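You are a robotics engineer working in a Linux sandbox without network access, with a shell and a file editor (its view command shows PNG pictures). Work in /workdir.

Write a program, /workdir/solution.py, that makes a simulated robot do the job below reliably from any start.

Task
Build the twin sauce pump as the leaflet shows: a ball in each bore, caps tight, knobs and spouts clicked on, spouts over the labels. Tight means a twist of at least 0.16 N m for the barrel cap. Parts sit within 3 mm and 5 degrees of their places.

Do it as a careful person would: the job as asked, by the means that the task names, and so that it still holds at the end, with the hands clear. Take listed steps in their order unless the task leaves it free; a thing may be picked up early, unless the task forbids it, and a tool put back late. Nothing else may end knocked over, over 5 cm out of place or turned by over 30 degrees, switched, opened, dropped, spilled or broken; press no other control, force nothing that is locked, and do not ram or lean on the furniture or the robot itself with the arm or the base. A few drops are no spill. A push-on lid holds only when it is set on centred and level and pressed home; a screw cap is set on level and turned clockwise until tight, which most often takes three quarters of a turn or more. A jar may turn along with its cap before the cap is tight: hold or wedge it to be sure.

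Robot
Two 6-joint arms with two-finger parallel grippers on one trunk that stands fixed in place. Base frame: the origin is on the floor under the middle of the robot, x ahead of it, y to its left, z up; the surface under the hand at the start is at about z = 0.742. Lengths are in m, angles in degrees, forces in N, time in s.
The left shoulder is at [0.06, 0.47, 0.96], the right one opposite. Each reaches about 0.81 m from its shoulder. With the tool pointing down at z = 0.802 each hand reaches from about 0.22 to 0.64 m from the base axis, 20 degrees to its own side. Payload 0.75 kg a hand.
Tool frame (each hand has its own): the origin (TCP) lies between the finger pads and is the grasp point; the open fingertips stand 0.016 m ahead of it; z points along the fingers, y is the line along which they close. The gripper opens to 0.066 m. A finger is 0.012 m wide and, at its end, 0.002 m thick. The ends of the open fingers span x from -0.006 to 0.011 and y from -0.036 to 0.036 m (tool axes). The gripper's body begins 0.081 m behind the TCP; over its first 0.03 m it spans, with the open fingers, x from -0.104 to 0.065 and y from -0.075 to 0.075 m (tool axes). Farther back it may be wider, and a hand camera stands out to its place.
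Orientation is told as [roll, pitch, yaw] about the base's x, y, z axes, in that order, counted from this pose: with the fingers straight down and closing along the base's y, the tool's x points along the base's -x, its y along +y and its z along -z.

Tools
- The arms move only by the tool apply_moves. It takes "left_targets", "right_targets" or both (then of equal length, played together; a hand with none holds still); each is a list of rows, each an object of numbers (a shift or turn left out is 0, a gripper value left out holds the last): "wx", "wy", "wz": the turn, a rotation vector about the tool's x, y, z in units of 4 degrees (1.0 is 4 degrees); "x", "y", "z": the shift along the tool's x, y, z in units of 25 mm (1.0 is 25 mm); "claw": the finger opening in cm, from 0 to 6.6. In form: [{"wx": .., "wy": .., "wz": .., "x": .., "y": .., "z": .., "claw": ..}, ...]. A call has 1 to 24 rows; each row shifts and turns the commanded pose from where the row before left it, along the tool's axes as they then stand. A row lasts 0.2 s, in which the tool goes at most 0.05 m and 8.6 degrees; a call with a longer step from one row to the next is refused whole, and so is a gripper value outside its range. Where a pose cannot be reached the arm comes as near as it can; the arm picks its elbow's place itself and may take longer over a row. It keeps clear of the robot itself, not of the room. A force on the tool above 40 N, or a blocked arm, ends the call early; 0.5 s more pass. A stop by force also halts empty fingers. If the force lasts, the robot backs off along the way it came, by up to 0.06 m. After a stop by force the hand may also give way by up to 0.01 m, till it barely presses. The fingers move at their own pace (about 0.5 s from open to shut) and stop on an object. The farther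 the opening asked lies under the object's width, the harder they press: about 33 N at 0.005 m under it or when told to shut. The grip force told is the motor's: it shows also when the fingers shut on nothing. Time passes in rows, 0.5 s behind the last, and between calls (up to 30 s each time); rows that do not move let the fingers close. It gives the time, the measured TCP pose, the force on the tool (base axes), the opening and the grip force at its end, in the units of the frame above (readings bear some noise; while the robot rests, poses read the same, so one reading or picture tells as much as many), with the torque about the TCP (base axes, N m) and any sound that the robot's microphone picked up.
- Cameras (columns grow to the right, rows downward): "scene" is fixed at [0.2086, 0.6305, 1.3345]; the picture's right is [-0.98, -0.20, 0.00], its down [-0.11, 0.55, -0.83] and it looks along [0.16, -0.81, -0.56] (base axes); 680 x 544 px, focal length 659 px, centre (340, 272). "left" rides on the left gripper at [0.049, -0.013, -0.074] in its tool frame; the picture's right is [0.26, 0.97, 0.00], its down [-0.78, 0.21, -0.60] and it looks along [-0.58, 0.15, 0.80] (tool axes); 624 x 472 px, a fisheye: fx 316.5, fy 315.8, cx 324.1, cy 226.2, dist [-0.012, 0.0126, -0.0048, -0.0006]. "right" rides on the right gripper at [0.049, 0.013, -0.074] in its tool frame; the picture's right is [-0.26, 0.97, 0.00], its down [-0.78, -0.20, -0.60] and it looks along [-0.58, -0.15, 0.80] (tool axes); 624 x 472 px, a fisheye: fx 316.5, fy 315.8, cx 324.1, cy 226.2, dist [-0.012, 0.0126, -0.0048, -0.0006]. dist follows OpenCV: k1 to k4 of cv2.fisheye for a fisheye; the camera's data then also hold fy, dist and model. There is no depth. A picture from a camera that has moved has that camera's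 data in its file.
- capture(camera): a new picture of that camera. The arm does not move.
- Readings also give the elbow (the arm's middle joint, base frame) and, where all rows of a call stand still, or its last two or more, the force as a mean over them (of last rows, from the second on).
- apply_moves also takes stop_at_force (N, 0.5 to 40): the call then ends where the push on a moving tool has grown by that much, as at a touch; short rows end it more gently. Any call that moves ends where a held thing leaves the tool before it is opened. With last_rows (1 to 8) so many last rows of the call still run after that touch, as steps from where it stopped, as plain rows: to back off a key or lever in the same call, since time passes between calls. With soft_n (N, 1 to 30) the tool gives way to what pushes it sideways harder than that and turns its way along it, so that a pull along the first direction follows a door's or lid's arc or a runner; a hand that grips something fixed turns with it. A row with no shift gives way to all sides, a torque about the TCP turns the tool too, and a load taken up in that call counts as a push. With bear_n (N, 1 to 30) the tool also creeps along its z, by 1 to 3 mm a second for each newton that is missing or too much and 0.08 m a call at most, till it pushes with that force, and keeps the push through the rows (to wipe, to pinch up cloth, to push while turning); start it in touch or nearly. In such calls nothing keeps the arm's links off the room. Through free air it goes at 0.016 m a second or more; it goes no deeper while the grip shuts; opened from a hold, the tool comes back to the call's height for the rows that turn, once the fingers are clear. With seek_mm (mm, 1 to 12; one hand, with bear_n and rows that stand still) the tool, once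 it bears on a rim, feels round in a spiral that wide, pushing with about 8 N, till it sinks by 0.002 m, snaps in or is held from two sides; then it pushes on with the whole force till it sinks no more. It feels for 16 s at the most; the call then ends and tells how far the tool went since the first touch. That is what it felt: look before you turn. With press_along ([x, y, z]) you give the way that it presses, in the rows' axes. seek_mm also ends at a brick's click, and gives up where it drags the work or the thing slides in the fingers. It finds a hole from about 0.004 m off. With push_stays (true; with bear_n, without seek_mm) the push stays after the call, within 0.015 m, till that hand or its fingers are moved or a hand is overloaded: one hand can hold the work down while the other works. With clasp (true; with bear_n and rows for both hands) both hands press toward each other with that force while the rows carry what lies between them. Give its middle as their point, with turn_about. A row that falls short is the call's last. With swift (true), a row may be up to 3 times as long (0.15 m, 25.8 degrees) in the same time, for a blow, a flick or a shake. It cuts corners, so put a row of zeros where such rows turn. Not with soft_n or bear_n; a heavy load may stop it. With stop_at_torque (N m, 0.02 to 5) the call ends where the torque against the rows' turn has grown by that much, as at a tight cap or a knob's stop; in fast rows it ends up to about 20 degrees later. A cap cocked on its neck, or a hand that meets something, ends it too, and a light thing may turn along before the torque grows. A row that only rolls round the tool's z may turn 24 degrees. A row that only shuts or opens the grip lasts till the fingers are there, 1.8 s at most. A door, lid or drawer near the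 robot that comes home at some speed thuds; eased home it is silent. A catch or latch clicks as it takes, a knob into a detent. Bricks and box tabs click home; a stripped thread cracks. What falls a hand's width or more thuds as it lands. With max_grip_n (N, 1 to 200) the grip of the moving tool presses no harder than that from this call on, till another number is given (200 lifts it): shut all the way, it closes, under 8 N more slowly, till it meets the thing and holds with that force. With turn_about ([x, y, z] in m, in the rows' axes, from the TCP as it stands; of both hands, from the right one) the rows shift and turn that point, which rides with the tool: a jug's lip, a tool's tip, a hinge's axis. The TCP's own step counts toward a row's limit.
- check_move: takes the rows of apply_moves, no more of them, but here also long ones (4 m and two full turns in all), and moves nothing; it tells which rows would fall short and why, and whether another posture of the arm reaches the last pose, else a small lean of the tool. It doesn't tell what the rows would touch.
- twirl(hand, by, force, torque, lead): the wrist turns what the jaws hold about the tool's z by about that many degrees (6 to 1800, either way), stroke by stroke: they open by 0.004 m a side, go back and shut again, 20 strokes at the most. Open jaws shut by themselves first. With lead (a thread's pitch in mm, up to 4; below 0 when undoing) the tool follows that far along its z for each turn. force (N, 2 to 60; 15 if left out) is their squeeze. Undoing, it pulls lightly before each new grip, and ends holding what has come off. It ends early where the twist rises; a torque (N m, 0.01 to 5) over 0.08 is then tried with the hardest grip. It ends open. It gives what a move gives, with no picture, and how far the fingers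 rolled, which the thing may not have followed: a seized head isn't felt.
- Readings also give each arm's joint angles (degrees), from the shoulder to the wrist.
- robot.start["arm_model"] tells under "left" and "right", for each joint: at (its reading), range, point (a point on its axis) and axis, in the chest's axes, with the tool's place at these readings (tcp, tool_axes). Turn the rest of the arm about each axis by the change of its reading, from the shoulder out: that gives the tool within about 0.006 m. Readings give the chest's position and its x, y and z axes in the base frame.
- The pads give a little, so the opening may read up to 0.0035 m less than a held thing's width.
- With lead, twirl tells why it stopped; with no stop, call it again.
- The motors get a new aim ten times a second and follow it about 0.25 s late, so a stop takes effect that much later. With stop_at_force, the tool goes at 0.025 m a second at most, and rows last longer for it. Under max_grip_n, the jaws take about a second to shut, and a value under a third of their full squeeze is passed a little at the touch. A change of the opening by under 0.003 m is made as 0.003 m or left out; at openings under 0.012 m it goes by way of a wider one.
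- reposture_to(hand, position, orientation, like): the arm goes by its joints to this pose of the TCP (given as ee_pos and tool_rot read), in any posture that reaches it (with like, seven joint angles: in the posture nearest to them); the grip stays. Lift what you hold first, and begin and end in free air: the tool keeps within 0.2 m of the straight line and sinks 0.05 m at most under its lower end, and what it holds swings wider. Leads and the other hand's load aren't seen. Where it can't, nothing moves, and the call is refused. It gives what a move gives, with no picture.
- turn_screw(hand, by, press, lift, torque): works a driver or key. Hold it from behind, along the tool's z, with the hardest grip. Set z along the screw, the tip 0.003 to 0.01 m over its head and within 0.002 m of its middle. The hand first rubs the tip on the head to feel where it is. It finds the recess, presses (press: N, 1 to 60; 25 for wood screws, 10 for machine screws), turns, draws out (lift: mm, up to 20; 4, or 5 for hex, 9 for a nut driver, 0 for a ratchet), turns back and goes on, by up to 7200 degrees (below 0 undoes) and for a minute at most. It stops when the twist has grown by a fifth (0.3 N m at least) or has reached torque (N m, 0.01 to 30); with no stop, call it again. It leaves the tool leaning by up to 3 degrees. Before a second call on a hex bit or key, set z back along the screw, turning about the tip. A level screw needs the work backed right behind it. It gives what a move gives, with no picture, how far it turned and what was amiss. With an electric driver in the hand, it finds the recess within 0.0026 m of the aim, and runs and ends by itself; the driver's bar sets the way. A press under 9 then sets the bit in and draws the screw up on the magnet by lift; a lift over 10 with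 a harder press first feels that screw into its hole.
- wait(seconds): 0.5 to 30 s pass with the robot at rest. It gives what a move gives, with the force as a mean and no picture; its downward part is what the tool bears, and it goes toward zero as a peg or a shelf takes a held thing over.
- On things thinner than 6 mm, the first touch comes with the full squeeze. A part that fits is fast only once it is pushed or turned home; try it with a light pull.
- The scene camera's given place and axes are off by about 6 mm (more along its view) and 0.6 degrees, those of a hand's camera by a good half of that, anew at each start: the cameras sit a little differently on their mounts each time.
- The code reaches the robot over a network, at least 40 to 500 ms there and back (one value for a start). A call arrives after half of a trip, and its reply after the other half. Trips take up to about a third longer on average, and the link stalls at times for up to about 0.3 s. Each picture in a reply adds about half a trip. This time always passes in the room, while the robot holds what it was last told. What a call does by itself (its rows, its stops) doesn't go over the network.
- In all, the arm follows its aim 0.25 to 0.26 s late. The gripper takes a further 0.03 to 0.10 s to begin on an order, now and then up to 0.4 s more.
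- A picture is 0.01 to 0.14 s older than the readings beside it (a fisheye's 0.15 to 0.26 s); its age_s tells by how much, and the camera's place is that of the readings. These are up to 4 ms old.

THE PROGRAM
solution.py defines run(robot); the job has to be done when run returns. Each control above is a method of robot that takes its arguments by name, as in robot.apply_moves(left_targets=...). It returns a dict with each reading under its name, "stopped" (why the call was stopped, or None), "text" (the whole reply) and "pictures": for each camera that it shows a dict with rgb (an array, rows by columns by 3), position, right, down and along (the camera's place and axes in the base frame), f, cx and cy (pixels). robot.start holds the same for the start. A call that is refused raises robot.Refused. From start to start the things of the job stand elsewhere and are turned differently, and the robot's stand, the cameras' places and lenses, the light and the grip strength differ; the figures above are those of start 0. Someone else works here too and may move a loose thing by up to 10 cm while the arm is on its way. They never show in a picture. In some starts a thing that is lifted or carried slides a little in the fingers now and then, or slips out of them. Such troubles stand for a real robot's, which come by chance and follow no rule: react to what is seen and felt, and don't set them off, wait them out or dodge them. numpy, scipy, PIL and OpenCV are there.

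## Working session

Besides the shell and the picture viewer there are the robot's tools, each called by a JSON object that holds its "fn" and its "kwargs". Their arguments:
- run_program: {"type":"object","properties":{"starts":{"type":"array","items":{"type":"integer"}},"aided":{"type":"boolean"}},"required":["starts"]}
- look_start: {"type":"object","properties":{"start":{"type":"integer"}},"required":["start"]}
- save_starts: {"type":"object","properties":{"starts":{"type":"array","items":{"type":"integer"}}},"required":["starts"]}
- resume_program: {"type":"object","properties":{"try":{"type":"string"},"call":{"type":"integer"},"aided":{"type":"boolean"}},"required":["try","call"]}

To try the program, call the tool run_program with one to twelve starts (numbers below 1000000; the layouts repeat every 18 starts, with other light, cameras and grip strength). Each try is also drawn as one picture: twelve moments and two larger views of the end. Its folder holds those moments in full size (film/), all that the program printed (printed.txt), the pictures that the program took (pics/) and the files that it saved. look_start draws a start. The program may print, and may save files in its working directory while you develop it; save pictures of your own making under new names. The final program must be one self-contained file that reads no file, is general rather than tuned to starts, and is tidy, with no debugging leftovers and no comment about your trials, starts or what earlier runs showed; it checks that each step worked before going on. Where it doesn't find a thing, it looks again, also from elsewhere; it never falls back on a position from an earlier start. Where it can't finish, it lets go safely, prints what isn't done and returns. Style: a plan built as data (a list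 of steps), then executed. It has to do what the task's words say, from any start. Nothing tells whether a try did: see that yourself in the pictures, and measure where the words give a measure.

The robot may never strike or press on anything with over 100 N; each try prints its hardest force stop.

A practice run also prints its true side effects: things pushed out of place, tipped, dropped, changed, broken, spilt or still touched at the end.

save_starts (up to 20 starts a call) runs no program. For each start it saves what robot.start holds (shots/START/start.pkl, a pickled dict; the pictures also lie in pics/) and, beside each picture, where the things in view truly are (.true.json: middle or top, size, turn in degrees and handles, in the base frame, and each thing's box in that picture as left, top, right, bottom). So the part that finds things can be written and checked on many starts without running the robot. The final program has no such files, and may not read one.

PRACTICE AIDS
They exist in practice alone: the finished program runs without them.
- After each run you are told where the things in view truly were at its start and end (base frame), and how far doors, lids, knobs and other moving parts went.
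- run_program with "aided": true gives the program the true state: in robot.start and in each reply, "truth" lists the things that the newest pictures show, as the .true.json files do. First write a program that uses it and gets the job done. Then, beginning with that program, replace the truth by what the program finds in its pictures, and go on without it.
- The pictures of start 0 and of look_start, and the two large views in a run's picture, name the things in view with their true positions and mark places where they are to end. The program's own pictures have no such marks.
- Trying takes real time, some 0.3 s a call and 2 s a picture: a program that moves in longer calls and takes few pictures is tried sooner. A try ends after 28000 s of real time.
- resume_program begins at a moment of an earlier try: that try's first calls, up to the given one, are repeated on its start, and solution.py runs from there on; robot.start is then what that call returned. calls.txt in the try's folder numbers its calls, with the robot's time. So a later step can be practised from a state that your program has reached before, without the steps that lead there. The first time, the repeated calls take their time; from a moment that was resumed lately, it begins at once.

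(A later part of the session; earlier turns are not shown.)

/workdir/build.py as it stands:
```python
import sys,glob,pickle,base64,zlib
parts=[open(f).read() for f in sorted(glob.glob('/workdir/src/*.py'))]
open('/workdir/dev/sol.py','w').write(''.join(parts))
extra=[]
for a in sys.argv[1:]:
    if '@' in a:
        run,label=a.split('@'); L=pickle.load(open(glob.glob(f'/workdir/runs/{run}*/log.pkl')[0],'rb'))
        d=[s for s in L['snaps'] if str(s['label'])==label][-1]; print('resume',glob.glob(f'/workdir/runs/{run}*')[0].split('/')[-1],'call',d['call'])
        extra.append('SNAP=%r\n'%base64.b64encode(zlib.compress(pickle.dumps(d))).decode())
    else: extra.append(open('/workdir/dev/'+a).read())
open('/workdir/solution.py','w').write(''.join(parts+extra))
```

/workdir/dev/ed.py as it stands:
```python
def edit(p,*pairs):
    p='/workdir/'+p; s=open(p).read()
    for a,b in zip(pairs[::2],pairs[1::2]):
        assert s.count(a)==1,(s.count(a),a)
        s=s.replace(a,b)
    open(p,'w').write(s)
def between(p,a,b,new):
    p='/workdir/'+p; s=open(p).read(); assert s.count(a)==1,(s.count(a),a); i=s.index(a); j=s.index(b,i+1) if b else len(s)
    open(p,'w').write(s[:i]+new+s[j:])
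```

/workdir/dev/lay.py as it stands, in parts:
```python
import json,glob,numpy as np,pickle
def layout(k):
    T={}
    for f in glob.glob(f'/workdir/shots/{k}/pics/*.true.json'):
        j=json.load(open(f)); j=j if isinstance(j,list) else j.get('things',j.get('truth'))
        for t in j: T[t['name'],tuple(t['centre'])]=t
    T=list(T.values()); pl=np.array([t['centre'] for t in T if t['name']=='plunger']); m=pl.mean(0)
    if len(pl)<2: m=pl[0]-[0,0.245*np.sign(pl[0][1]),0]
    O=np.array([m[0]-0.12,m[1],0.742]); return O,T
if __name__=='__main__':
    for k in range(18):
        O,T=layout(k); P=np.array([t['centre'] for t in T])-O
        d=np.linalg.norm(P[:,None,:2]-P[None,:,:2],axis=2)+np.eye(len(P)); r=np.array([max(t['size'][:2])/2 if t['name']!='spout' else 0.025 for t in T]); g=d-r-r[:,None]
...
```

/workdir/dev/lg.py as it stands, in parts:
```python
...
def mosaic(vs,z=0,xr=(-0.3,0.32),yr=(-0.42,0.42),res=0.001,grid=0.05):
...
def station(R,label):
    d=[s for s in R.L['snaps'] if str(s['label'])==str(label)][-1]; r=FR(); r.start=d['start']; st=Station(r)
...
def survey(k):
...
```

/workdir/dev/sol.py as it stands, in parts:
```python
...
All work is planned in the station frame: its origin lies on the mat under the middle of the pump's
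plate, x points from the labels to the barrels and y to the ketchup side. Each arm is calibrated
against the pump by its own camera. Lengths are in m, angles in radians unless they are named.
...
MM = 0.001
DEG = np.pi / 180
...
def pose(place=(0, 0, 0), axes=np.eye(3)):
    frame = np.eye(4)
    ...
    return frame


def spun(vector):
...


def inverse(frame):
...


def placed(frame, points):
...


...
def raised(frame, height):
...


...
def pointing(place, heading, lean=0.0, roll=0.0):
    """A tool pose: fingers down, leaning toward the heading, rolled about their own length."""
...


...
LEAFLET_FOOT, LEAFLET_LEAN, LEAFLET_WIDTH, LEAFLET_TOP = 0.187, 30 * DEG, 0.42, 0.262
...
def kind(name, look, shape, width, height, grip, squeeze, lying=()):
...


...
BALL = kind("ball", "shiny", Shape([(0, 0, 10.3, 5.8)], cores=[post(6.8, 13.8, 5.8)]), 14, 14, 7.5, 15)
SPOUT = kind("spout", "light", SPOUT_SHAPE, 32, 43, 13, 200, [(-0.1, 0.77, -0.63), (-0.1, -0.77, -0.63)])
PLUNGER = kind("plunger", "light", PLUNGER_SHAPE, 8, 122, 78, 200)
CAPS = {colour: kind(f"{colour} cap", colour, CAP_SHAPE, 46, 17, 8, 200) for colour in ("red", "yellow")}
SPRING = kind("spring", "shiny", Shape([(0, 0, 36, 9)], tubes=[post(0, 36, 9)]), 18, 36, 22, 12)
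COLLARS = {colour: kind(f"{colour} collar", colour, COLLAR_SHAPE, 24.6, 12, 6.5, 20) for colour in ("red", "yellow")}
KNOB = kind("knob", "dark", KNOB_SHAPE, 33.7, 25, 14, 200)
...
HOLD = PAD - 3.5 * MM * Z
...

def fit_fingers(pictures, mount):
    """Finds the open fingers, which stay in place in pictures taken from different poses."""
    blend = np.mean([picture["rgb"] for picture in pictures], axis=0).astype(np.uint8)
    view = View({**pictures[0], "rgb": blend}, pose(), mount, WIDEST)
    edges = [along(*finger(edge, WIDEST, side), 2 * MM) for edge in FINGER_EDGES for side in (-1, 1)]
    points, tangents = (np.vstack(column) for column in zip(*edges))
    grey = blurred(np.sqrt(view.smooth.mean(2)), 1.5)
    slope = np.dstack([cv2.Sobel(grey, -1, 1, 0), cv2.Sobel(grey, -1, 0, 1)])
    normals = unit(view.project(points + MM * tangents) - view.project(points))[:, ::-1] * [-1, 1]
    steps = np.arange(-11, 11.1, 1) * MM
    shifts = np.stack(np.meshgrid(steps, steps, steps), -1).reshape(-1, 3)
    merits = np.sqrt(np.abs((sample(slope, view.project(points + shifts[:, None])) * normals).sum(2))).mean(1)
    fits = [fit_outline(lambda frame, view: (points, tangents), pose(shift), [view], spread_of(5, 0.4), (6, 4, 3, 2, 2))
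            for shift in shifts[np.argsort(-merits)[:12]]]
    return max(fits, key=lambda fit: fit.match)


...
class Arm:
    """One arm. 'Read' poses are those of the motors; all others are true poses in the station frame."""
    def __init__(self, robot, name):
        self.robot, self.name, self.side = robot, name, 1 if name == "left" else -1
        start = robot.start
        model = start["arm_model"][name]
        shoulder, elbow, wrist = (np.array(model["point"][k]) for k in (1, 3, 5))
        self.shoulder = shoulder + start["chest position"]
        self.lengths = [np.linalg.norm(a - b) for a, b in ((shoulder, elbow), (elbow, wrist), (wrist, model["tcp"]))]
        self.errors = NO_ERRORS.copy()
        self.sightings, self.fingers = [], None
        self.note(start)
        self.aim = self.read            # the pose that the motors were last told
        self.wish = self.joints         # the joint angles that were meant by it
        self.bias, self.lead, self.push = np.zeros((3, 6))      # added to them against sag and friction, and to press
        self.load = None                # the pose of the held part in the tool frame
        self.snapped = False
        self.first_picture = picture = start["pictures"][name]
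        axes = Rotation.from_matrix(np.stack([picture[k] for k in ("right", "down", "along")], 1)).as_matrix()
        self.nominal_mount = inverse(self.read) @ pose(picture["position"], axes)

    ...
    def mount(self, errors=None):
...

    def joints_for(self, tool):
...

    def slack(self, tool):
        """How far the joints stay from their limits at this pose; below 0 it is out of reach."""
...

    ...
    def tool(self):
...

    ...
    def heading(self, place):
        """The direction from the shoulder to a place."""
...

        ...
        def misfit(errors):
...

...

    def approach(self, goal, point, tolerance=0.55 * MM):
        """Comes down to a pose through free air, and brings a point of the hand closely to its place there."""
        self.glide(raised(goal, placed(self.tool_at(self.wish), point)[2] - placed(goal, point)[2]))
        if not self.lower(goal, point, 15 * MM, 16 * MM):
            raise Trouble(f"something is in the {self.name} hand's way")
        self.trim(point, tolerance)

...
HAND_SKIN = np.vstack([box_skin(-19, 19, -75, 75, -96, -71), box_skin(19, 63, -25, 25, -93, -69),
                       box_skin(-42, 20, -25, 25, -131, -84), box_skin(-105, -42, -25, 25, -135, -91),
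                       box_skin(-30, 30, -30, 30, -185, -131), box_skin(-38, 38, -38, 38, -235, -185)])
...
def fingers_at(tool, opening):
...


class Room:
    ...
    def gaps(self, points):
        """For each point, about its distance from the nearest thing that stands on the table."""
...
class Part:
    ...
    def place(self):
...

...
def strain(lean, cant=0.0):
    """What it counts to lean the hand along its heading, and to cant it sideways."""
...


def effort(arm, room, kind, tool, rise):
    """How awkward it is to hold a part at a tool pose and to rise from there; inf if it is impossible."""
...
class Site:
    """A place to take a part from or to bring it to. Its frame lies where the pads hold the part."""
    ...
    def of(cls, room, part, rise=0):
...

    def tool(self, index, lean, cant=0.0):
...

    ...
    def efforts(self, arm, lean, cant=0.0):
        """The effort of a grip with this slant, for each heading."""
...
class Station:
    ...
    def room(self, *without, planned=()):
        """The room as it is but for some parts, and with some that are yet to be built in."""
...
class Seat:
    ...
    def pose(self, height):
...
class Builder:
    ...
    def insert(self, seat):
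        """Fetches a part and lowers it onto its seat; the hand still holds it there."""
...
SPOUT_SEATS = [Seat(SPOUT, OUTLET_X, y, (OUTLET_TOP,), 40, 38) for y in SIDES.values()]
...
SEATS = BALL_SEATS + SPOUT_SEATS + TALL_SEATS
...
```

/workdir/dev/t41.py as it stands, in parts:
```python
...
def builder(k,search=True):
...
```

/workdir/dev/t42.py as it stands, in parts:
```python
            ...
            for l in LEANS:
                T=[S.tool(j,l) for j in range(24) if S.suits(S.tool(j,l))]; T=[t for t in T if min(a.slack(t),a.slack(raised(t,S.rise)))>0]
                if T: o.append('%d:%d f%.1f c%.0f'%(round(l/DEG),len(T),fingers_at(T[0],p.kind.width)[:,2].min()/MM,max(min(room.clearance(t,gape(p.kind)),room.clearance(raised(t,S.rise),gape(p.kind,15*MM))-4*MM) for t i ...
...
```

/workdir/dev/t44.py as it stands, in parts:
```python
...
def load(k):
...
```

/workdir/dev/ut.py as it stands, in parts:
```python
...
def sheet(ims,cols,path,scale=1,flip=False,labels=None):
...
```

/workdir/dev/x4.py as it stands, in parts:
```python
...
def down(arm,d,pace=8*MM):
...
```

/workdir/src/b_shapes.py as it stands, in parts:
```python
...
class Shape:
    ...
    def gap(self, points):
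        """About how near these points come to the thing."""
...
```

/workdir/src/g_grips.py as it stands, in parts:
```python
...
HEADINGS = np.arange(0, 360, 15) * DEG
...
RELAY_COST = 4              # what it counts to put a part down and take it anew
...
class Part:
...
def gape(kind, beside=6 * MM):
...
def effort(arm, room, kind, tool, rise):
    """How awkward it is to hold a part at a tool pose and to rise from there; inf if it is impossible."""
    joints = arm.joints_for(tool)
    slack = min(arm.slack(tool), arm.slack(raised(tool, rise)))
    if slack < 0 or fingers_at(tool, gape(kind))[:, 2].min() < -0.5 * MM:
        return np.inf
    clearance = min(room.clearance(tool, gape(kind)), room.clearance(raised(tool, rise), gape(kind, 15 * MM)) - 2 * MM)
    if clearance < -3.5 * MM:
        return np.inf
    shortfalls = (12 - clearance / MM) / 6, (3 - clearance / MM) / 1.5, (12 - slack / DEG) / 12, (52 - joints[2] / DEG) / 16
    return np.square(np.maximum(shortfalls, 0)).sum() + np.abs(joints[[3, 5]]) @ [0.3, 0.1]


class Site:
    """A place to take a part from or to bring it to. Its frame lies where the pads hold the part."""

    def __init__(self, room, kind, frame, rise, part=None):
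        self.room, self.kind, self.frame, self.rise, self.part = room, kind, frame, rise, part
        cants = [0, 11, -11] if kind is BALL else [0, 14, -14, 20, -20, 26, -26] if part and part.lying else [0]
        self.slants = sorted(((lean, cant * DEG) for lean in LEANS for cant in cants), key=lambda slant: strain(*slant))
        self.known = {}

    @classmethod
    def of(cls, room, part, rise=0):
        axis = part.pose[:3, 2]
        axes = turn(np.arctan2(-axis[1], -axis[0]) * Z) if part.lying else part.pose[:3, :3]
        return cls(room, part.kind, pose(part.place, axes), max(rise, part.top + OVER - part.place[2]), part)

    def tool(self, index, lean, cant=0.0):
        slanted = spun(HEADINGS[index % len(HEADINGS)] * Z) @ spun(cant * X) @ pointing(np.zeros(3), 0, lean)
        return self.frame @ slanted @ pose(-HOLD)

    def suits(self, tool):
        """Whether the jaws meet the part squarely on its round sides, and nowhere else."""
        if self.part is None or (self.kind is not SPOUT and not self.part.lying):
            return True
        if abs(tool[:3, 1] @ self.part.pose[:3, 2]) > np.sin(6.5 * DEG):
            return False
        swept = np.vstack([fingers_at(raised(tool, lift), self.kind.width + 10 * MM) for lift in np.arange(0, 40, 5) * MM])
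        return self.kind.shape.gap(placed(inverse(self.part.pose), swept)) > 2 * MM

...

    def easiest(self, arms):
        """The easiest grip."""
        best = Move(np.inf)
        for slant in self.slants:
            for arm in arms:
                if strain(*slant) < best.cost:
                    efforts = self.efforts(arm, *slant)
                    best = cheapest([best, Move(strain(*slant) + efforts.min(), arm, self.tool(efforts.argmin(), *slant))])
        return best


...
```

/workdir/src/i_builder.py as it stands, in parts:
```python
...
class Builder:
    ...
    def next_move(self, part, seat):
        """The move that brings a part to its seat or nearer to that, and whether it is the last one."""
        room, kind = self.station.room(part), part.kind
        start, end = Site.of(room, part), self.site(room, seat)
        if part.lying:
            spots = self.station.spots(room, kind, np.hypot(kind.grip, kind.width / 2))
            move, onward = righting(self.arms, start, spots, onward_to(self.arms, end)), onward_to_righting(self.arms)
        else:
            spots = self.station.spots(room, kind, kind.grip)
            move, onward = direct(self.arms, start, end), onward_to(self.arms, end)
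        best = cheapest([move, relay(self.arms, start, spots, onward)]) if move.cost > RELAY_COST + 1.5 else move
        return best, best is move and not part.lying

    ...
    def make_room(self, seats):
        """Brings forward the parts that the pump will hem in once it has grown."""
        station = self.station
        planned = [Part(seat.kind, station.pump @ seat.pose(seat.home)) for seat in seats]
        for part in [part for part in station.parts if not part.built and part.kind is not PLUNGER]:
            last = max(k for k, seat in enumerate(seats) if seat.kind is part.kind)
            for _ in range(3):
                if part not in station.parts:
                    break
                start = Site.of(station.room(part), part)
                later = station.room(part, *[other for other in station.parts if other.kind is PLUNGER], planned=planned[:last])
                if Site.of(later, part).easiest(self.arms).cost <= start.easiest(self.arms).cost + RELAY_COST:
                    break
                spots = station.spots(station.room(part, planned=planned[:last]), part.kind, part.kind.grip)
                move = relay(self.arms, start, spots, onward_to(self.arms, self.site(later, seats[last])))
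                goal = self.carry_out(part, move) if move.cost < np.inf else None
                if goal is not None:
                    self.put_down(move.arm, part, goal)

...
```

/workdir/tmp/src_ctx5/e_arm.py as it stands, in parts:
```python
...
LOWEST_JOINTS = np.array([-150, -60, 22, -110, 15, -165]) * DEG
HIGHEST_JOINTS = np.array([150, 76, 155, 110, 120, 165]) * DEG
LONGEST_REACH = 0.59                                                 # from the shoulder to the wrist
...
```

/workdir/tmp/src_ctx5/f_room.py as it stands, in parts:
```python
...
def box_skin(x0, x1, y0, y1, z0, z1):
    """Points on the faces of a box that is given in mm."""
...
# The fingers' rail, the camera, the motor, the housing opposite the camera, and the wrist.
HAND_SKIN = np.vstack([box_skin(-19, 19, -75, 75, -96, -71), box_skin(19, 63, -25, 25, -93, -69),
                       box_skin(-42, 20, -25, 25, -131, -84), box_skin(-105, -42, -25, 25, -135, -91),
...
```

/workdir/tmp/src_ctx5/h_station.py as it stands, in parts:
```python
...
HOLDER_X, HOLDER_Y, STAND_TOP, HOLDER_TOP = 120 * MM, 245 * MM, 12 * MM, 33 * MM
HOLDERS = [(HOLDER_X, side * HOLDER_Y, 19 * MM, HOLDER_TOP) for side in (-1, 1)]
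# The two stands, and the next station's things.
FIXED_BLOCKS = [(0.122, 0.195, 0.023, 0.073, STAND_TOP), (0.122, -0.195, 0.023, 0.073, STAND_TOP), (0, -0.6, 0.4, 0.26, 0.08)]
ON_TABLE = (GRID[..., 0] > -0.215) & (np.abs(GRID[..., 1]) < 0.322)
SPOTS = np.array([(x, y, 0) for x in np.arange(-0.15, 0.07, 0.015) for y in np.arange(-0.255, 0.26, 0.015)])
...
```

```bash
cd /workdir/dev && cat > t45.py <<'E'
from t44 import *
b,st=load(14); p=min(st.parts,key=lambda p:np.hypot(*(p.place[:2]/MM-(278,214)))); room=st.room(p); S=Site.of(room,p); a=st.arms[0]
for sl in S.slants:
    e=S.efforts(a,*sl)
    if e.min()<np.inf: print(np.array(sl)/DEG,np.flatnonzero(e<np.inf),e.min()+strain(*sl))
for l,c,j in((-26,-20,13),(-18,-20,13),(-26,-26,13),(-26,-26,14)):
    T=S.tool(j,l*DEG,c*DEG); print(l,c,j,effort(a,room,SPOUT,T,S.rise),np.arcsin(abs(T[:3,1]@p.pose[:3,2]))/DEG,[round(SPOUT.shape.gap(placed(inverse(p.pose),fingers_at(raised(T,h*MM),42*MM)))/MM,1) for h in range(0,40,5)])
E
python3 t45.py
```

```text
-26 -20 13 1.735569937057751 1.526007243932093 [np.float64(3.2), np.float64(3.3), np.float64(2.0), np.float64(1.2), np.float64(1.7), np.float64(3.2), np.float64(5.0), np.float64(7.6)]
-18 -20 13 1.3134727282202543 1.5260072439320918 [np.float64(4.9), np.float64(3.3), np.float64(1.9), np.float64(1.1), np.float64(1.6), np.float64(3.1), np.float64(5.1), np.float64(7.5)]
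-26 -26 13 0.6448559837739465 5.48343006000142 [np.float64(1.1), np.float64(2.5), np.float64(1.2), np.float64(0.5), np.float64(0.5), np.float64(1.7), np.float64(3.4), np.float64(6.2)]
-26 -26 14 0.32964912784592487 4.17339685992123 [np.float64(4.6), np.float64(2.4), np.float64(-0.1), np.float64(-1.1), np.float64(-0.9), np.float64(0.5), np.float64(2.1), np.float64(4.8)]
```

```bash
cd /workdir && python3 - <<'E'
import sys; sys.path.insert(0,'dev')
from ed import *
between('src/g_grips.py','    def suits(self, tool):','    def easiest(','''    def misfit(self, tool):
        """0 where the jaws meet the part squarely on its round sides and pass it freely on their way down."""
        if self.part is None or (self.kind is not SPOUT and not self.part.lying):
            return 0
        if abs(tool[:3, 1] @ self.part.pose[:3, 2]) > np.sin(6.5 * DEG):
            return np.inf
        swept = np.vstack([fingers_at(raised(tool, lift), gape(self.kind, 5.5 * MM)) for lift in np.arange(0, 40, 5) * MM])
        gap = self.kind.shape.gap(placed(inverse(self.part.pose), swept))
        return max(3 - gap / (1.5 * MM), 0) ** 2 if gap > 1 * MM else np.inf

    def efforts(self, arm, lean, cant=0.0):
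        """The effort of a grip with this slant, for each heading."""
        if (arm, lean, cant) not in self.known:
            tools = [self.tool(k, lean, cant) for k in range(len(HEADINGS))]
            efforts = [effort(arm, self.room, self.kind, tool, self.rise) for tool in tools]
            self.known[arm, lean, cant] = np.array([cost + self.misfit(tool) if cost < np.inf else cost
                                                    for tool, cost in zip(tools, efforts)])
        return self.known[arm, lean, cant]

''')
edit('src/g_grips.py','min() < -0.5 * MM','min() < -1 * MM')
edit('dev/t42.py',"if S.suits(S.tool(j,l))]","if S.misfit(S.tool(j,l))<np.inf]")
E
python3 build.py; cd dev; (python3 t42.py 14 > ../tmp/o1.txt 2>&1 &  python3 t42.py 7 > ../tmp/o2.txt 2>&1; wait); cat ../tmp/o1.txt ../tmp/o2.txt
cat > t45.py <<'E'
from t44 import *
b,st=load(5); p=min(st.parts,key=lambda p:np.hypot(*(p.place[:2]/MM-(109,2)))); print(p.kind.name,[(q.kind.name,((q.place-p.place)[:2]/MM).round().tolist()) for q in st.parts if 0<np.linalg.norm((q.place-p.place)[:2])<0.13])
st.parts=[q for q in st.parts if q.kind not in(BALL,SPOUT)]
for name,pl in(('bare',[]),('spouts',[Part(s.kind,s.pose(s.home)) for s in SPOUT_SEATS])):
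    room=st.room(p,planned=pl); S=Site.of(room,p)
    for a in st.arms:
      for cant in (0,10,-10,20,-20):
        best=[]
        for lean in range(-48,49,4):
            for h in range(0,360,5):
                T=pose(p.place)@spun(h*DEG*Z)@spun(cant*DEG*X)@pointing(np.zeros(3),0,lean*DEG)@pose(-HOLD)
                s=min(a.slack(T),a.slack(raised(T,0.04)))
                if s<0: continue
                body=placed(T,HAND_SKIN); f=fingers_at(T,36*MM)
                gb=room.gaps(body); gf=room.gaps(f)
                best.append((min(gb.min()-4*MM,gf.min())/MM,lean,h,gb.min()/MM,HAND_SKIN[gb.argmin()]/MM,body[gb.argmin()]/MM,gf.min()/MM,f[gf.argmin()]/MM,'low',f[:,2].min()/MM,'q',a.joints_for(T)/DEG))
        if best: print('  ',name,a.name,cant,*[('%.1f'%v if isinstance(v,float) else v) for v in max(best,key=lambda e:e[0])])
E
python3 t45.py
```

```text
14 True pump [0.4, 0.06] calls 700 rows 3266 pics 68 t23 Rball(141,-87) c5.3 l26/26 e43/38 k8; Lspout(277,213)>(-142,27) c16.1 l26/26 e39/76 k22; Lspout(-150,30)>(-115,259) c1.1 l33/42 e52/114 k11; Rspout(-53,-259)>(-98,-248) c1.2 l40/35 e81/73 k25; screw l l0 n21; Lcap(112,-16) c2.7 l18/18 e39/57 k6; screw r l18 n8
7 True pump [0.45, -0.09] calls 721 rows 3282 pics 71 t37 Rball(133,61) c7.8 l34/10 e36/53 k5; Rball(164,14) c4.8 l40/0 e42/66 k11; Lspout(-199,125)>(-150,251) c7.9 l0/0 e75/99 k8; Rspout(-149,255)>(-96,-190) c1.0 l40/35 e49/77 k20; Rspout(123,-54)>(-101,-193) c12.1 l14/14 e43/100 k16; Rspout(-104,-195)>(-96,-190) c0.8 l40/35 e90/77 k12; screw r l18 n7; Rcap(235,-293) c26.1 l18/18 e32/75 k-3; screw r l0 n20; Lcollar(-27,280) c2.6 l33/33 e63/46 k33
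red collar [('red cap', [38.0, 80.0])]
   bare left 0 -5.1 32 305 -1.1 [ 45.4 -25.  -85. ] [39.  59.1 66.5] 12.9 [38.9 22.6 49.8] low 0.9 q [-35.7  75.4  36.  -10.8  36.7  30. ]
   bare left 10 -3.5 28 295 0.5 [ 36.6 -25.  -93. ] [41.8 57.3 78.2] 7.4 [38.1 28.5 45. ] low -2.3 q [-37.5  75.8  34.3  -2.   38.3  35.3]
   bare left -10 -6.4 36 310 -2.4 [ 63. -25. -69.] [33.  63.1 40.9] 13.2 [120.2  57.6  24.6] low -2.6 q [-33.4  74.8  39.4 -24.9  34.3  33.9]
   bare left 20 -2.7 -36 135 1.3 [-19.   42.9 -87.7] [43.2 44.1 84.7] 12.2 [43.2 26.1 56.2] low -5.6 q [ -31.5   75.1   41.2  -35.6   35.5 -145.2]
   bare left -20 -5.9 44 310 -1.9 [ 19.  -53.6 -87.7] [35.1 44.8 82. ] 8.2 [42.5 30.8 50.8] low -5.9 q [-30.4  74.5  45.5 -50.6  31.4  52.8]
   spouts left 0 -5.1 32 305 -1.1 [ 45.4 -25.  -85. ] [39.  59.1 66.5] 12.9 [38.9 22.6 49.8] low 0.9 q [-35.7  75.4  36.  -10.8  36.7  30. ]
   spouts left 10 -3.5 28 295 0.5 [ 36.6 -25.  -93. ] [41.8 57.3 78.2] 7.4 [38.1 28.5 45. ] low -2.3 q [-37.5  75.8  34.3  -2.   38.3  35.3]
   spouts left -10 -6.4 36 310 -2.4 [ 63. -25. -69.] [33.  63.1 40.9] 13.2 [120.2  57.6  24.6] low -2.6 q [-33.4  74.8  39.4 -24.9  34.3  33.9]
   spouts left 20 -2.7 -36 135 1.3 [-19.   42.9 -87.7] [43.2 44.1 84.7] 12.2 [43.2 26.1 56.2] low -5.6 q [ -31.5   75.1   41.2  -35.6   35.5 -145.2]
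   spouts left -20 -5.9 44 310 -1.9 [ 19.  -53.6 -87.7] [35.1 44.8 82. ] 8.2 [42.5 30.8 50.8] low -5.9 q [-30.4  74.5  45.5 -50.6  31.4  52.8]
```

```bash
cd /workdir/dev && python3 - <<'E'
from lg import *
ims=[]
for k in (3,7,12):
    R,A,vs,T=survey(k); ims.append(mosaic(vs,xr=(-0.3,0.4),yr=(-0.62,0.45),res=0.0016))
    if k==7: print(R.L['start']['arm_model']['left']['range'])
ims.append(cv2.imread(glob.glob('/workdir/shots/7/pics/*scene.png')[0]))
ut.sheet(ims,2,'/workdir/tmp/b.png')
E
python3 t43.py >/dev/null
```

```text
[[-175.0, 175.0], [-104.0, 70.0], [0.0, 0.0], [2.0, 178.0], [-175.0, 175.0], [-105.0, 126.0], [-175.0, 175.0]]
```

View /workdir/tmp/b.png

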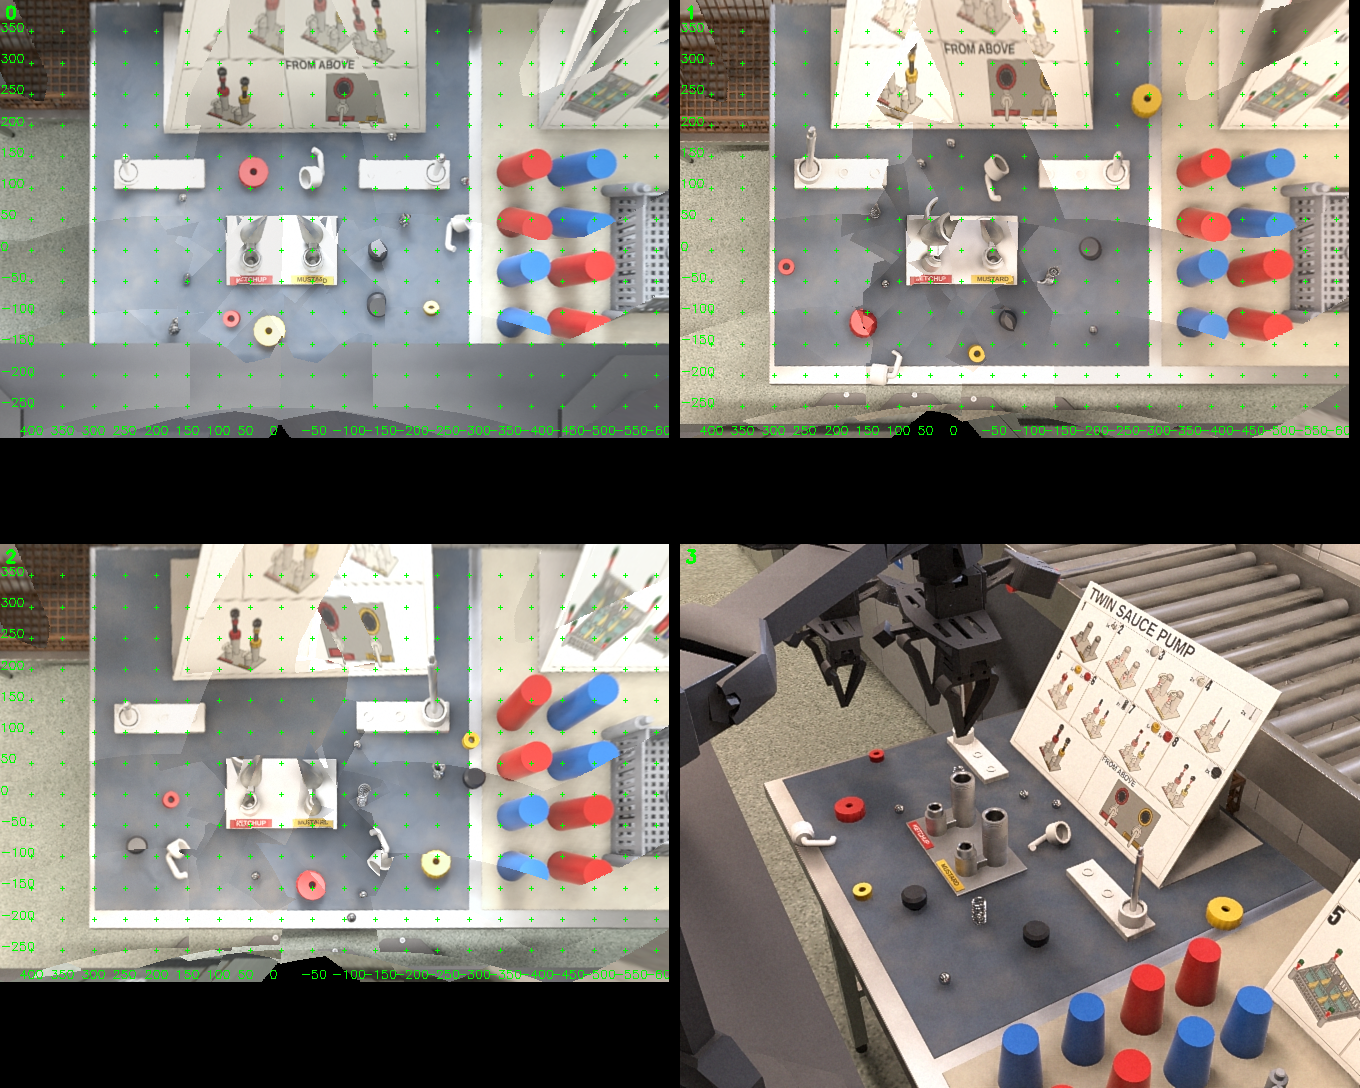

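View /workdir/tmp/a.png

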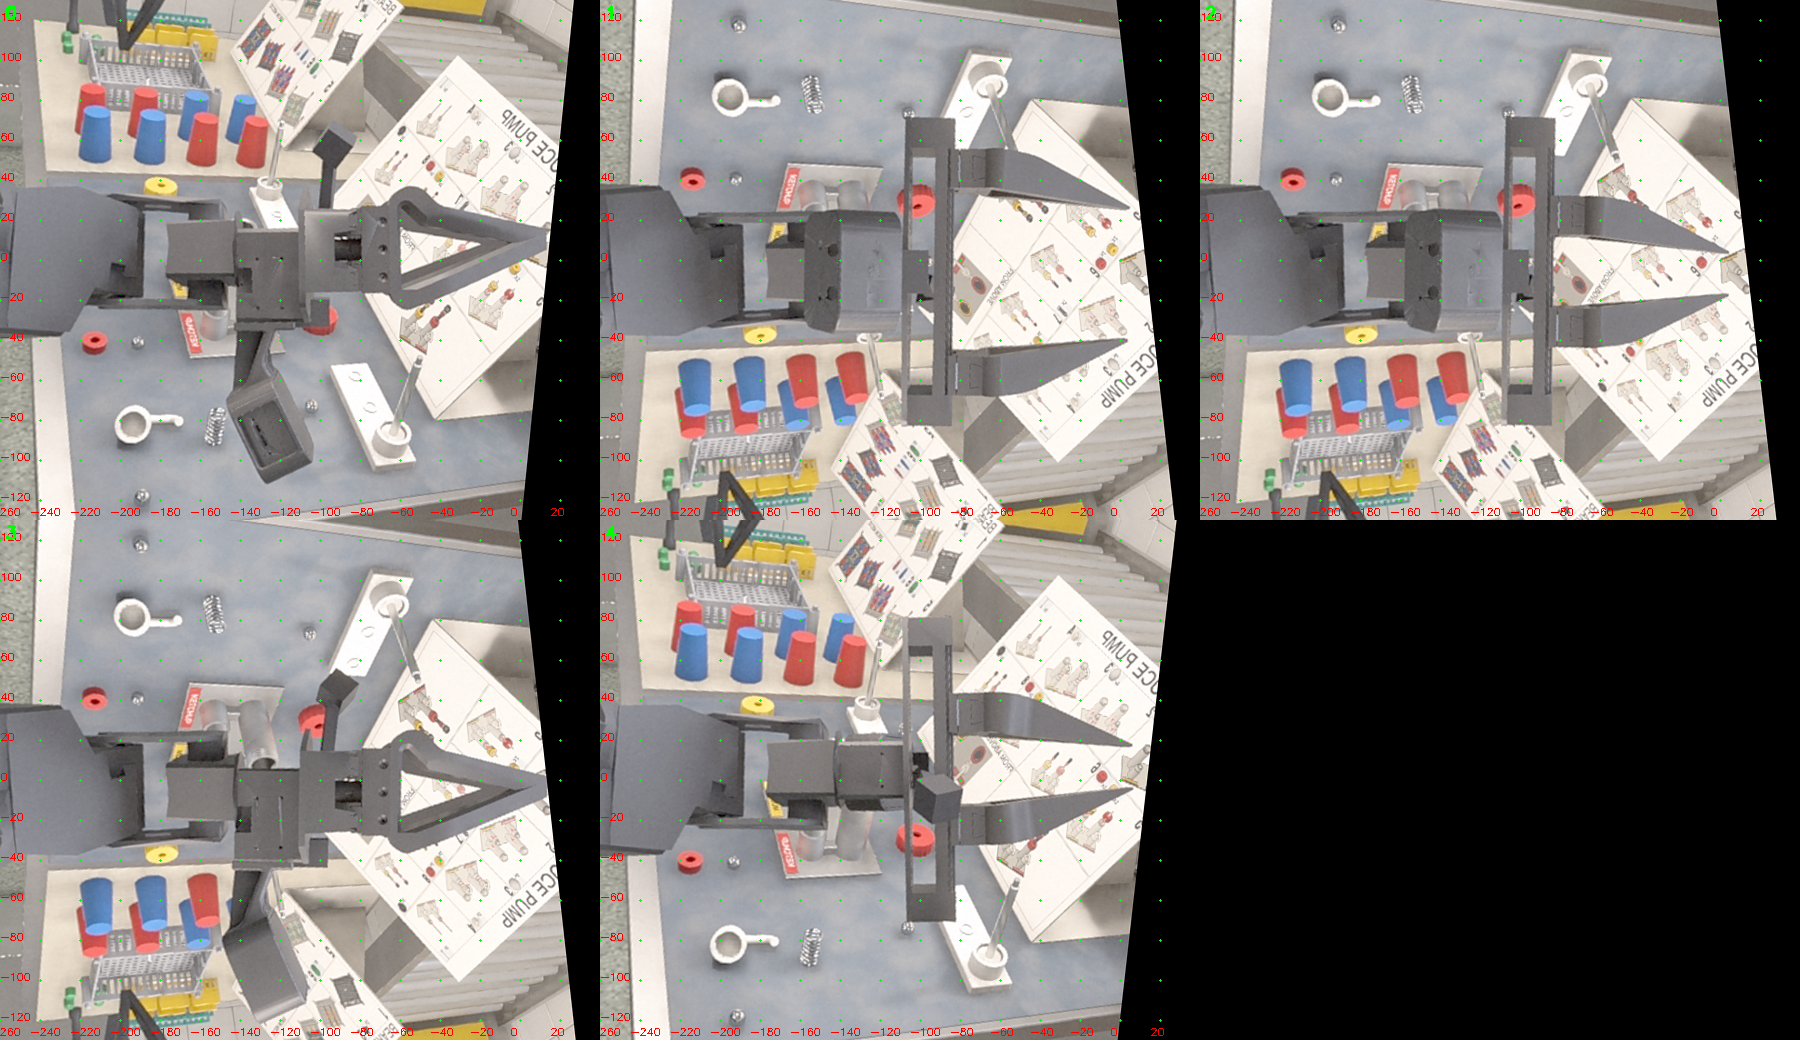

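```bash
cd /workdir && python3 - <<'E'
import sys; sys.path.insert(0,'dev')
from ed import *
edit('src/h_station.py','''# The two stands, and the next station's things.
FIXED_BLOCKS = [(0.122, 0.195, 0.023, 0.073, STAND_TOP), (0.122, -0.195, 0.023, 0.073, STAND_TOP), (0, -0.6, 0.4, 0.26, 0.08)]
''','''# The two stands, and the next station's cups and leaflet.
FIXED_BLOCKS = [(0.122, 0.195, 0.023, 0.073, STAND_TOP), (0.122, -0.195, 0.023, 0.073, STAND_TOP),
                (0, -0.6, 0.155, 0.258, 0.08), (0.4, -0.7, 0.213, 0.3, LEAFLET_TOP)]
''')
edit('src/e_arm.py','[150, 76, 155','[150, 77.5, 155')
edit('src/f_room.py','box_skin(19, 63, -25, 25, -93, -69)','box_skin(19, 63, -22, 22, -92, -72)')
edit('src/g_grips.py','clearance < -3.5 * MM','clearance < -6 * MM','''    def tool(self, index, lean, cant=0.0):''','''    @classmethod
    def finest(cls, room, part, arms):
        """The site of a loose part. Where a round one is hard to get at, the headings in between are tried too."""
        site = cls.of(room, part)
        if part.kind is SPOUT or part.lying or site.easiest(arms).cost < RELAY_COST:
            return site
        others = [cls.of(room, replace(part, pose=part.pose @ spun(share * HEADINGS[1] * Z))) for share in (1 / 3, 2 / 3)]
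        return min([site] + others, key=lambda site: site.easiest(arms).cost)

    def tool(self, index, lean, cant=0.0):''')
edit('src/i_builder.py','start, end = Site.of(room, part), self.site(room, seat)','start, end = Site.finest(room, part, self.arms), self.site(room, seat)',
 'start = Site.of(station.room(part), part)\n','start = Site.finest(station.room(part), part, self.arms)\n')
E
python3 build.py; cd dev; (python3 t42.py 3 5 6 7 0 1 2 4 > ../tmp/o1.txt 2>&1 &  python3 t42.py 14 15 8 9 12 13 16 > ../tmp/o2.txt 2>&1; wait); cat ../tmp/o1.txt ../tmp/o2.txt
```

```text
3 True pump [0.35, 0.01] calls 639 rows 3140 pics 62 t17 Rball(110,-289) c3.9 l11/0 e98/54 k3; Rspout(115,-49)>(-47,160) c2.3 l33/42 e50/49 k11; Rspout(43,-283)>(8,-250) c3.6 l40/35 e83/73 k2; screw l l0 n20; screw r l0 n20
5 True pump [0.49, 0.05] calls 760 rows 3369 pics 77 t36 Lball(167,222) c11.7 l41/10 e38/46 k1; Lball(-171,-105) c2.9 l10/26 e50/42 k23; Lspout(-21,211)>(-79,252) c1.0 l33/42 e48/62 k20; Lspout(-177,43)>(6,216) c2.2 l40/35 e95/57 k11; Lcollar(109,2)>(-56,256) c27.9 l33/33 e37/75 k-2; Lcap(147,81) c2.6 l33/33 e45/74 k10; screw l l18 n8; screw r l33 n5; Rcollar(-30,-223) c2.7 l33/33 e56/43 k20
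6 True pump [0.44, 0.06] calls 715 rows 3255 pics 71 t39 Rball(133,-113) c13.9 l28/18 e37/53 k-0; Lspout(-152,50)>(-145,96) c0.8 l40/35 e52/65 k13; Rspout(-127,-182)>(-72,-182) c7.5 l0/0 e88/79 k28; Lspout(-75,-179)>(-6,235) c1.1 l40/35 e53/57 k22; screw l l0 n21; Lcap(102,-34) c6.5 l33/33 e40/65 k2; screw r l26 n6
7 True pump [0.45, -0.09] calls 722 rows 3217 pics 71 t38 Rball(133,61) c6.3 l34/10 e36/53 k8; Rball(164,14) c4.2 l33/0 e36/66 k12; Lspout(-199,125)>(-150,251) c7.8 l0/0 e75/99 k8; Rspout(-149,255)>(-96,-190) c0.9 l40/35 e49/77 k22; Rspout(123,-54)>(-132,56) c12.0 l14/14 e43/80 k12; Rspout(-134,59)>(-96,-190) c0.8 l40/35 e58/77 k19; screw r l18 n7; screw r l0 n20; Lcollar(-27,280) c2.6 l33/33 e55/46 k29
0 True pump [0.45, -0.09] calls 677 rows 3006 pics 67 t21 Lball(-128,266) c3.0 l0/26 e98/38 k17; Lball(56,178) c2.6 l10/18 e48/40 k12; Rspout(-126,188)>(-111,-220) c1.1 l40/35 e60/86 k27; Rspout(-162,-141)>(-118,-235) c0.9 l40/35 e83/97 k12; Rcap(110,37) c5.3 l33/33 e36/70 k5; screw r l18 n7; screw r l0 n21
1 True pump [0.4, 0.01] calls 663 rows 3255 pics 64 t25 Rball(95,-45) c2.7 l11/0 e40/55 k9; Rspout(-107,-73)>(-128,-48) c3.7 l26/49 e48/71 k5; Rspout(-137,-211)>(-41,-224) c7.7 l0/0 e114/100 k19; Rspout(-44,-225)>(-67,-232) c0.9 l33/42 e77/69 k26; screw l l0 n21; screw r l0 n21
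2 True pump [0.39, 0.06] calls 691 rows 3066 pics 68 t21 Lspout(-135,110)>(14,213) c8.5 l0/0 e106/98 k7; Lspout(15,210)>(-6,250) c0.8 l40/35 e74/76 k26; Lspout(-141,-130)>(-6,250) c1.0 l40/35 e50/76 k17; screw l l0 n21; screw l l10 n8; Rspring(130,-56) c4.2 l26/26 e32/60 k7
4 True pump [0.4, -0.04] calls 693 rows 3186 pics 68 t22 Lspout(-129,76)>(-57,167) c7.6 l0/0 e74/86 k19; Lspout(-59,165)>(-8,248) c1.0 l40/35 e76/55 k20; Rspout(-37,-167)>(-132,26) c1.3 l40/35 e52/84 k8; screw l l18 n8; screw r l0 n21
14 True pump [0.4, 0.06] calls 700 rows 3231 pics 68 t25 Lball(141,-87) c5.1 l33/0 e32/73 k12; Lspout(277,213)>(-113,27) c16.0 l22/22 e38/73 k10; Rspout(-120,30)>(-118,25) c1.2 l40/35 e69/65 k16; Rspout(-53,-259)>(-98,-248) c1.1 l40/35 e81/73 k27; screw l l0 n21; Lcap(112,-16) c2.5 l18/18 e39/57 k6; screw r l18 n8
15 True pump [0.45, 0.11] calls 702 rows 3081 pics 69 t28 Lspout(-177,114)>(-150,101) c8.4 l0/0 e114/109 k7; Lspout(-149,105)>(-95,252) c0.8 l40/35 e87/90 k15; Lspout(135,73)>(-153,-149) c11.7 l17/17 e55/67 k11; Lspout(-149,-149)>(-95,252) c0.9 l40/35 e56/90 k20; Rplunger(120,-245) c2.8 l33/33 e67/39 k44; Lcap(31,-154) c5.1 l26/26 e36/89 k3; screw l l0 n20; screw l l10 n9; Rcollar(-47,-311) c3.5 l33/33 e62/37 k24
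8 True pump [0.45, 0.11] calls 659 rows 3006 pics 65 t17 Rball(-60,-276) c3.9 l0/33 e83/40 k16; Lball(96,-23) c3.6 l20/0 e50/47 k6; Lspout(-124,85)>(-143,83) c1.0 l40/35 e115/73 k19; Rspout(62,-196)>(-142,-112) c1.4 l33/42 e73/64 k16; Rplunger(120,-245) c2.6 l33/33 e66/40 k44; screw l l0 n20; screw l l10 n9; Lcollar(-2,-171) c3.0 l33/33 e46/75 k8
9 True pump [0.4, 0.11] calls 653 rows 2951 pics 64 t23 Lspout(-129,232)>(-117,211) c8.6 l0/0 e130/126 k6; Lspout(-120,209)>(-111,235) c0.8 l40/35 e108/102 k25; Lspout(-108,-132)>(-95,249) c1.4 l33/42 e86/95 k17; screw l l0 n21; screw l l0 n20
12 True pump [0.45, 0.11] calls 702 rows 3195 pics 69 t23 Rball(74,-123) c4.7 l33/26 e52/43 k11; Lspout(-90,172)>(-149,48) c7.5 l0/0 e106/98 k17; Lspout(-149,45)>(-141,175) c0.8 l40/35 e71/90 k22; Rspout(-97,-156)>(-141,-139) c1.3 l40/35 e69/60 k19; Rplunger(120,-245) c2.8 l33/33 e66/39 k44; screw l l0 n20; screw l l10 n7; Rspring(33,-250) c3.4 l40/40 e53/49 k19; Rcollar(84,-301) c5.2 l33/33 e54/37 k4; Rknob(21,-302) c3.4 l40/40 e58/46 k22
13 True pump [0.41, 0.06] calls 675 rows 3147 pics 66 t19 Lball(81,247) c2.6 l26/0 e101/71 k9; Lspout(-126,0)>(-66,250) c1.0 l40/35 e98/87 k18; Rspout(106,-78)>(-114,-9) c1.5 l33/42 e51/69 k18; screw l l0 n21; screw r l18 n8
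16 True pump [0.39, 0.01] calls 663 rows 3241 pics 64 t24 Lspout(-152,28)>(-2,191) c11.7 l14/14 e69/101 k11; Lspout(0,194)>(-8,248) c0.8 l40/35 e55/70 k12; Rspout(-166,-150)>(-125,-119) c1.3 l40/35 e102/72 k16; screw l l0 n21; screw r l0 n22
```

```bash
cd /workdir && cp dev/hook.py dev/hook_old.py && cat > dev/hook.py <<'E'

# ======================= dev only =======================
import pickle, time, base64, zlib, copy, functools, traceback
np.set_printoptions(precision=1, suppress=True, linewidth=200)
LOG=dict(calls=[],looks=[],notes=[],snaps=[],fits=[],first=0)
SNAP=None; STOP=None; STACK=[]; STEP=[0]; B=[None]
def ncall(): return LOG['first']+len(LOG['calls'])
class Rec:
    def __init__(s,r):
        s.r=r; s.start=r.start; s.Refused=r.Refused; s.shots=0
        if SNAP:
            s.snap=pickle.loads(zlib.decompress(base64.b64decode(SNAP))); s.start=s.snap['start']; LOG['first']=s.snap['call']
        LOG['start']={**s.start,'pictures':{h:{k:v for k,v in p.items() if k!='rgb'} for h,p in s.start['pictures'].items()}}
    def __getattr__(s,n):
        f=getattr(s.r,n)
        def g(**kw):
            out=f(**kw)
            d={k:v for k,v in out.items() if k not in('pictures','text') and (k!='truth' or n=='capture')}; d['stack']=(STEP[0],*STACK)
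            if out['stopped'] or out.get('heard'): d['text']=out['text']
            if out.get('heard') and out['heard']!='snap': print('   HEARD',ncall()+1,out['heard'],STACK)
            if n=='capture':
                s.shots+=1; d['cam']={k:v for k,v in out['pictures'][kw['camera']].items() if k!='rgb'}; d['shot']=s.shots
            LOG['calls'].append((n,kw,d)); return out
        return g
_look=Arm.look
def _logged(self):
    v=_look(self); st=B[0].station
    LOG['looks'].append(dict(tag='cal' if 'calibrate' in STACK else STACK[-1],stack=(STEP[0],*STACK),hand=self.name,call=ncall(),shot=self.robot.shots,joints=self.joints.copy(),tool=v.tool.copy(),mount=self.mount(),opening=self.opening,cam=LOG['calls'][-1][2]['cam'],
        load=None if self.load is None else self.load.copy(),truth=LOG['calls'][-1][2].get('truth'),pump=st.pump.copy(),parts=[(p.kind.name,p.pose.copy(),p.built) for p in st.parts],held=st.parts.index(B[0].held) if B[0].held in st.parts else None))
    v.shot=self.robot.shots
    return v
Arm.look=_logged
def note(*a,**k): LOG['notes'].append((ncall(),a,k))
def traced(cls,name):
    f=getattr(cls,name)
    def g(*a,**k):
        STACK.append(name)
        try: return f(*a,**k)
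        finally: STACK.pop()
    setattr(cls,name,g)
for cls in (Builder,Station):
    for name,f in list(vars(cls).items()):
        if callable(f) and not isinstance(f,(staticmethod,classmethod)) and name[0]!='_' and name not in('room','others','loose','site','column'): traced(cls,name)
for name in('rise','lower','approach','trim','bear','jaws'): traced(Arm,name)
PLAN=[(t,getattr(Builder,a.__name__),s) for t,a,s in PLAN]
KINDS_={k.name:k for k in [BALL,SPOUT,PLUNGER,SPRING,KNOB,*CAPS.values(),*COLLARS.values()]}
_fs=fit_shape
def fit_shape(shape,guess,views,*a,**k):
    f=_fs(shape,guess,views,*a,**k)
    LOG['fits'].append(dict(stack=(STEP[0],*STACK),name=next((n.split()[-1] for n,q in KINDS_.items() if q.shape is shape),'pump'),shot=getattr(views[0],'shot',None),guess=guess.copy(),pose=f.pose.copy(),match=f.match,count=f.count))
    return f
def state(b):
    st=b.station; skip=('robot','reply','first_picture','sightings','fingers')
    def conv(v):
        if isinstance(v,Part): return ('P',st.parts.index(v)) if v in st.parts else None
        if isinstance(v,Seat): return ('S',SEATS.index(v))
        if isinstance(v,Arm): return ('A',st.arms.index(v))
        if isinstance(v,dict): return {conv(k):conv(x) for k,x in v.items()}
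        if isinstance(v,set): return {conv(x) for x in v}
        if isinstance(v,list): return [conv(x) for x in v]
        return copy.deepcopy(v)
    return dict(label=STEP[0],call=ncall(),start=LOG['start'],arms=[{k:copy.deepcopy(v) for k,v in vars(a).items() if k not in skip} for a in st.arms],
        parts=[{**copy.deepcopy({k:v for k,v in vars(p).items() if k!='kind'}),'kind':p.kind.name} for p in st.parts],
        station={k:conv(v) for k,v in vars(st).items() if k not in('arms','parts')},builder={k:conv(v) for k,v in vars(b).items() if k not in('arms','station')})
def restore(b,d):
    st=b.station
    for a,s in zip(st.arms,d['arms']): vars(a).update(s); a.sightings=[None]*9
    st.parts=[Part(**{**p,'kind':KINDS_[p['kind']]}) for p in d['parts']]
    def conv(v):
        if isinstance(v,tuple) and len(v)==2 and isinstance(v[0],str) and v[0] in'PSA': return {'P':st.parts,'S':SEATS,'A':st.arms}[v[0]][v[1]]
        if isinstance(v,dict): return {conv(k):conv(x) for k,x in v.items()}
        if isinstance(v,set): return {conv(x) for x in v}
        if isinstance(v,list): return [conv(x) for x in v]
        return v
    vars(st).update({k:conv(v) for k,v in d['station'].items()}); vars(b).update({k:conv(v) for k,v in d['builder'].items()})
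_B=Builder
def Builder(robot):
    b=B[0]=_B(robot)
    if SNAP: restore(b,robot.snap)
    return b
_ct=carry_through
def carry_through(robot,builder,step):
    k=STEP[0]=PLAN.index(step)
    if (SNAP and k<robot.snap['label']) or (STOP and k>=STOP): return True
    if k: LOG['snaps'].append(state(builder))
    ok=_ct(robot,builder,step)
    if k==0: [note('errors',a.name,a.errors.copy()) for a in builder.arms]
    return ok
_rec=_B.recover
def _recover(self,*a):
    print('   at step',STEP[0],'call',ncall(),'shot',self.arms[0].robot.shots,LOG['calls'][-1][2]['stack'][1:]); return _rec(self,*a)
_B.recover=_recover
_run=run
def run(robot):
    robot=Rec(robot); t0=time.time()
    try: _run(robot)
    finally:
        print('calls',ncall(),'pics',robot.shots,'t %.0f'%LOG['calls'][-1][2].get('time_s',0),'cpu %.0f'%time.process_time(),'real %.0f'%(time.time()-t0))
        pickle.dump(LOG,open('log.pkl','wb'))
E
python3 - <<'E'
import sys; sys.path.insert(0,'/workdir/dev')
from ed import *
edit('dev/hook.py',"    def g(*a,**k):\n        STACK.append(name)","    @functools.wraps(f)\n    def g(*a,**k):\n        STACK.append(name)")
E
python3 build.py hook.py && python3 -c "import solution" && echo ok
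```

```text
ok
```

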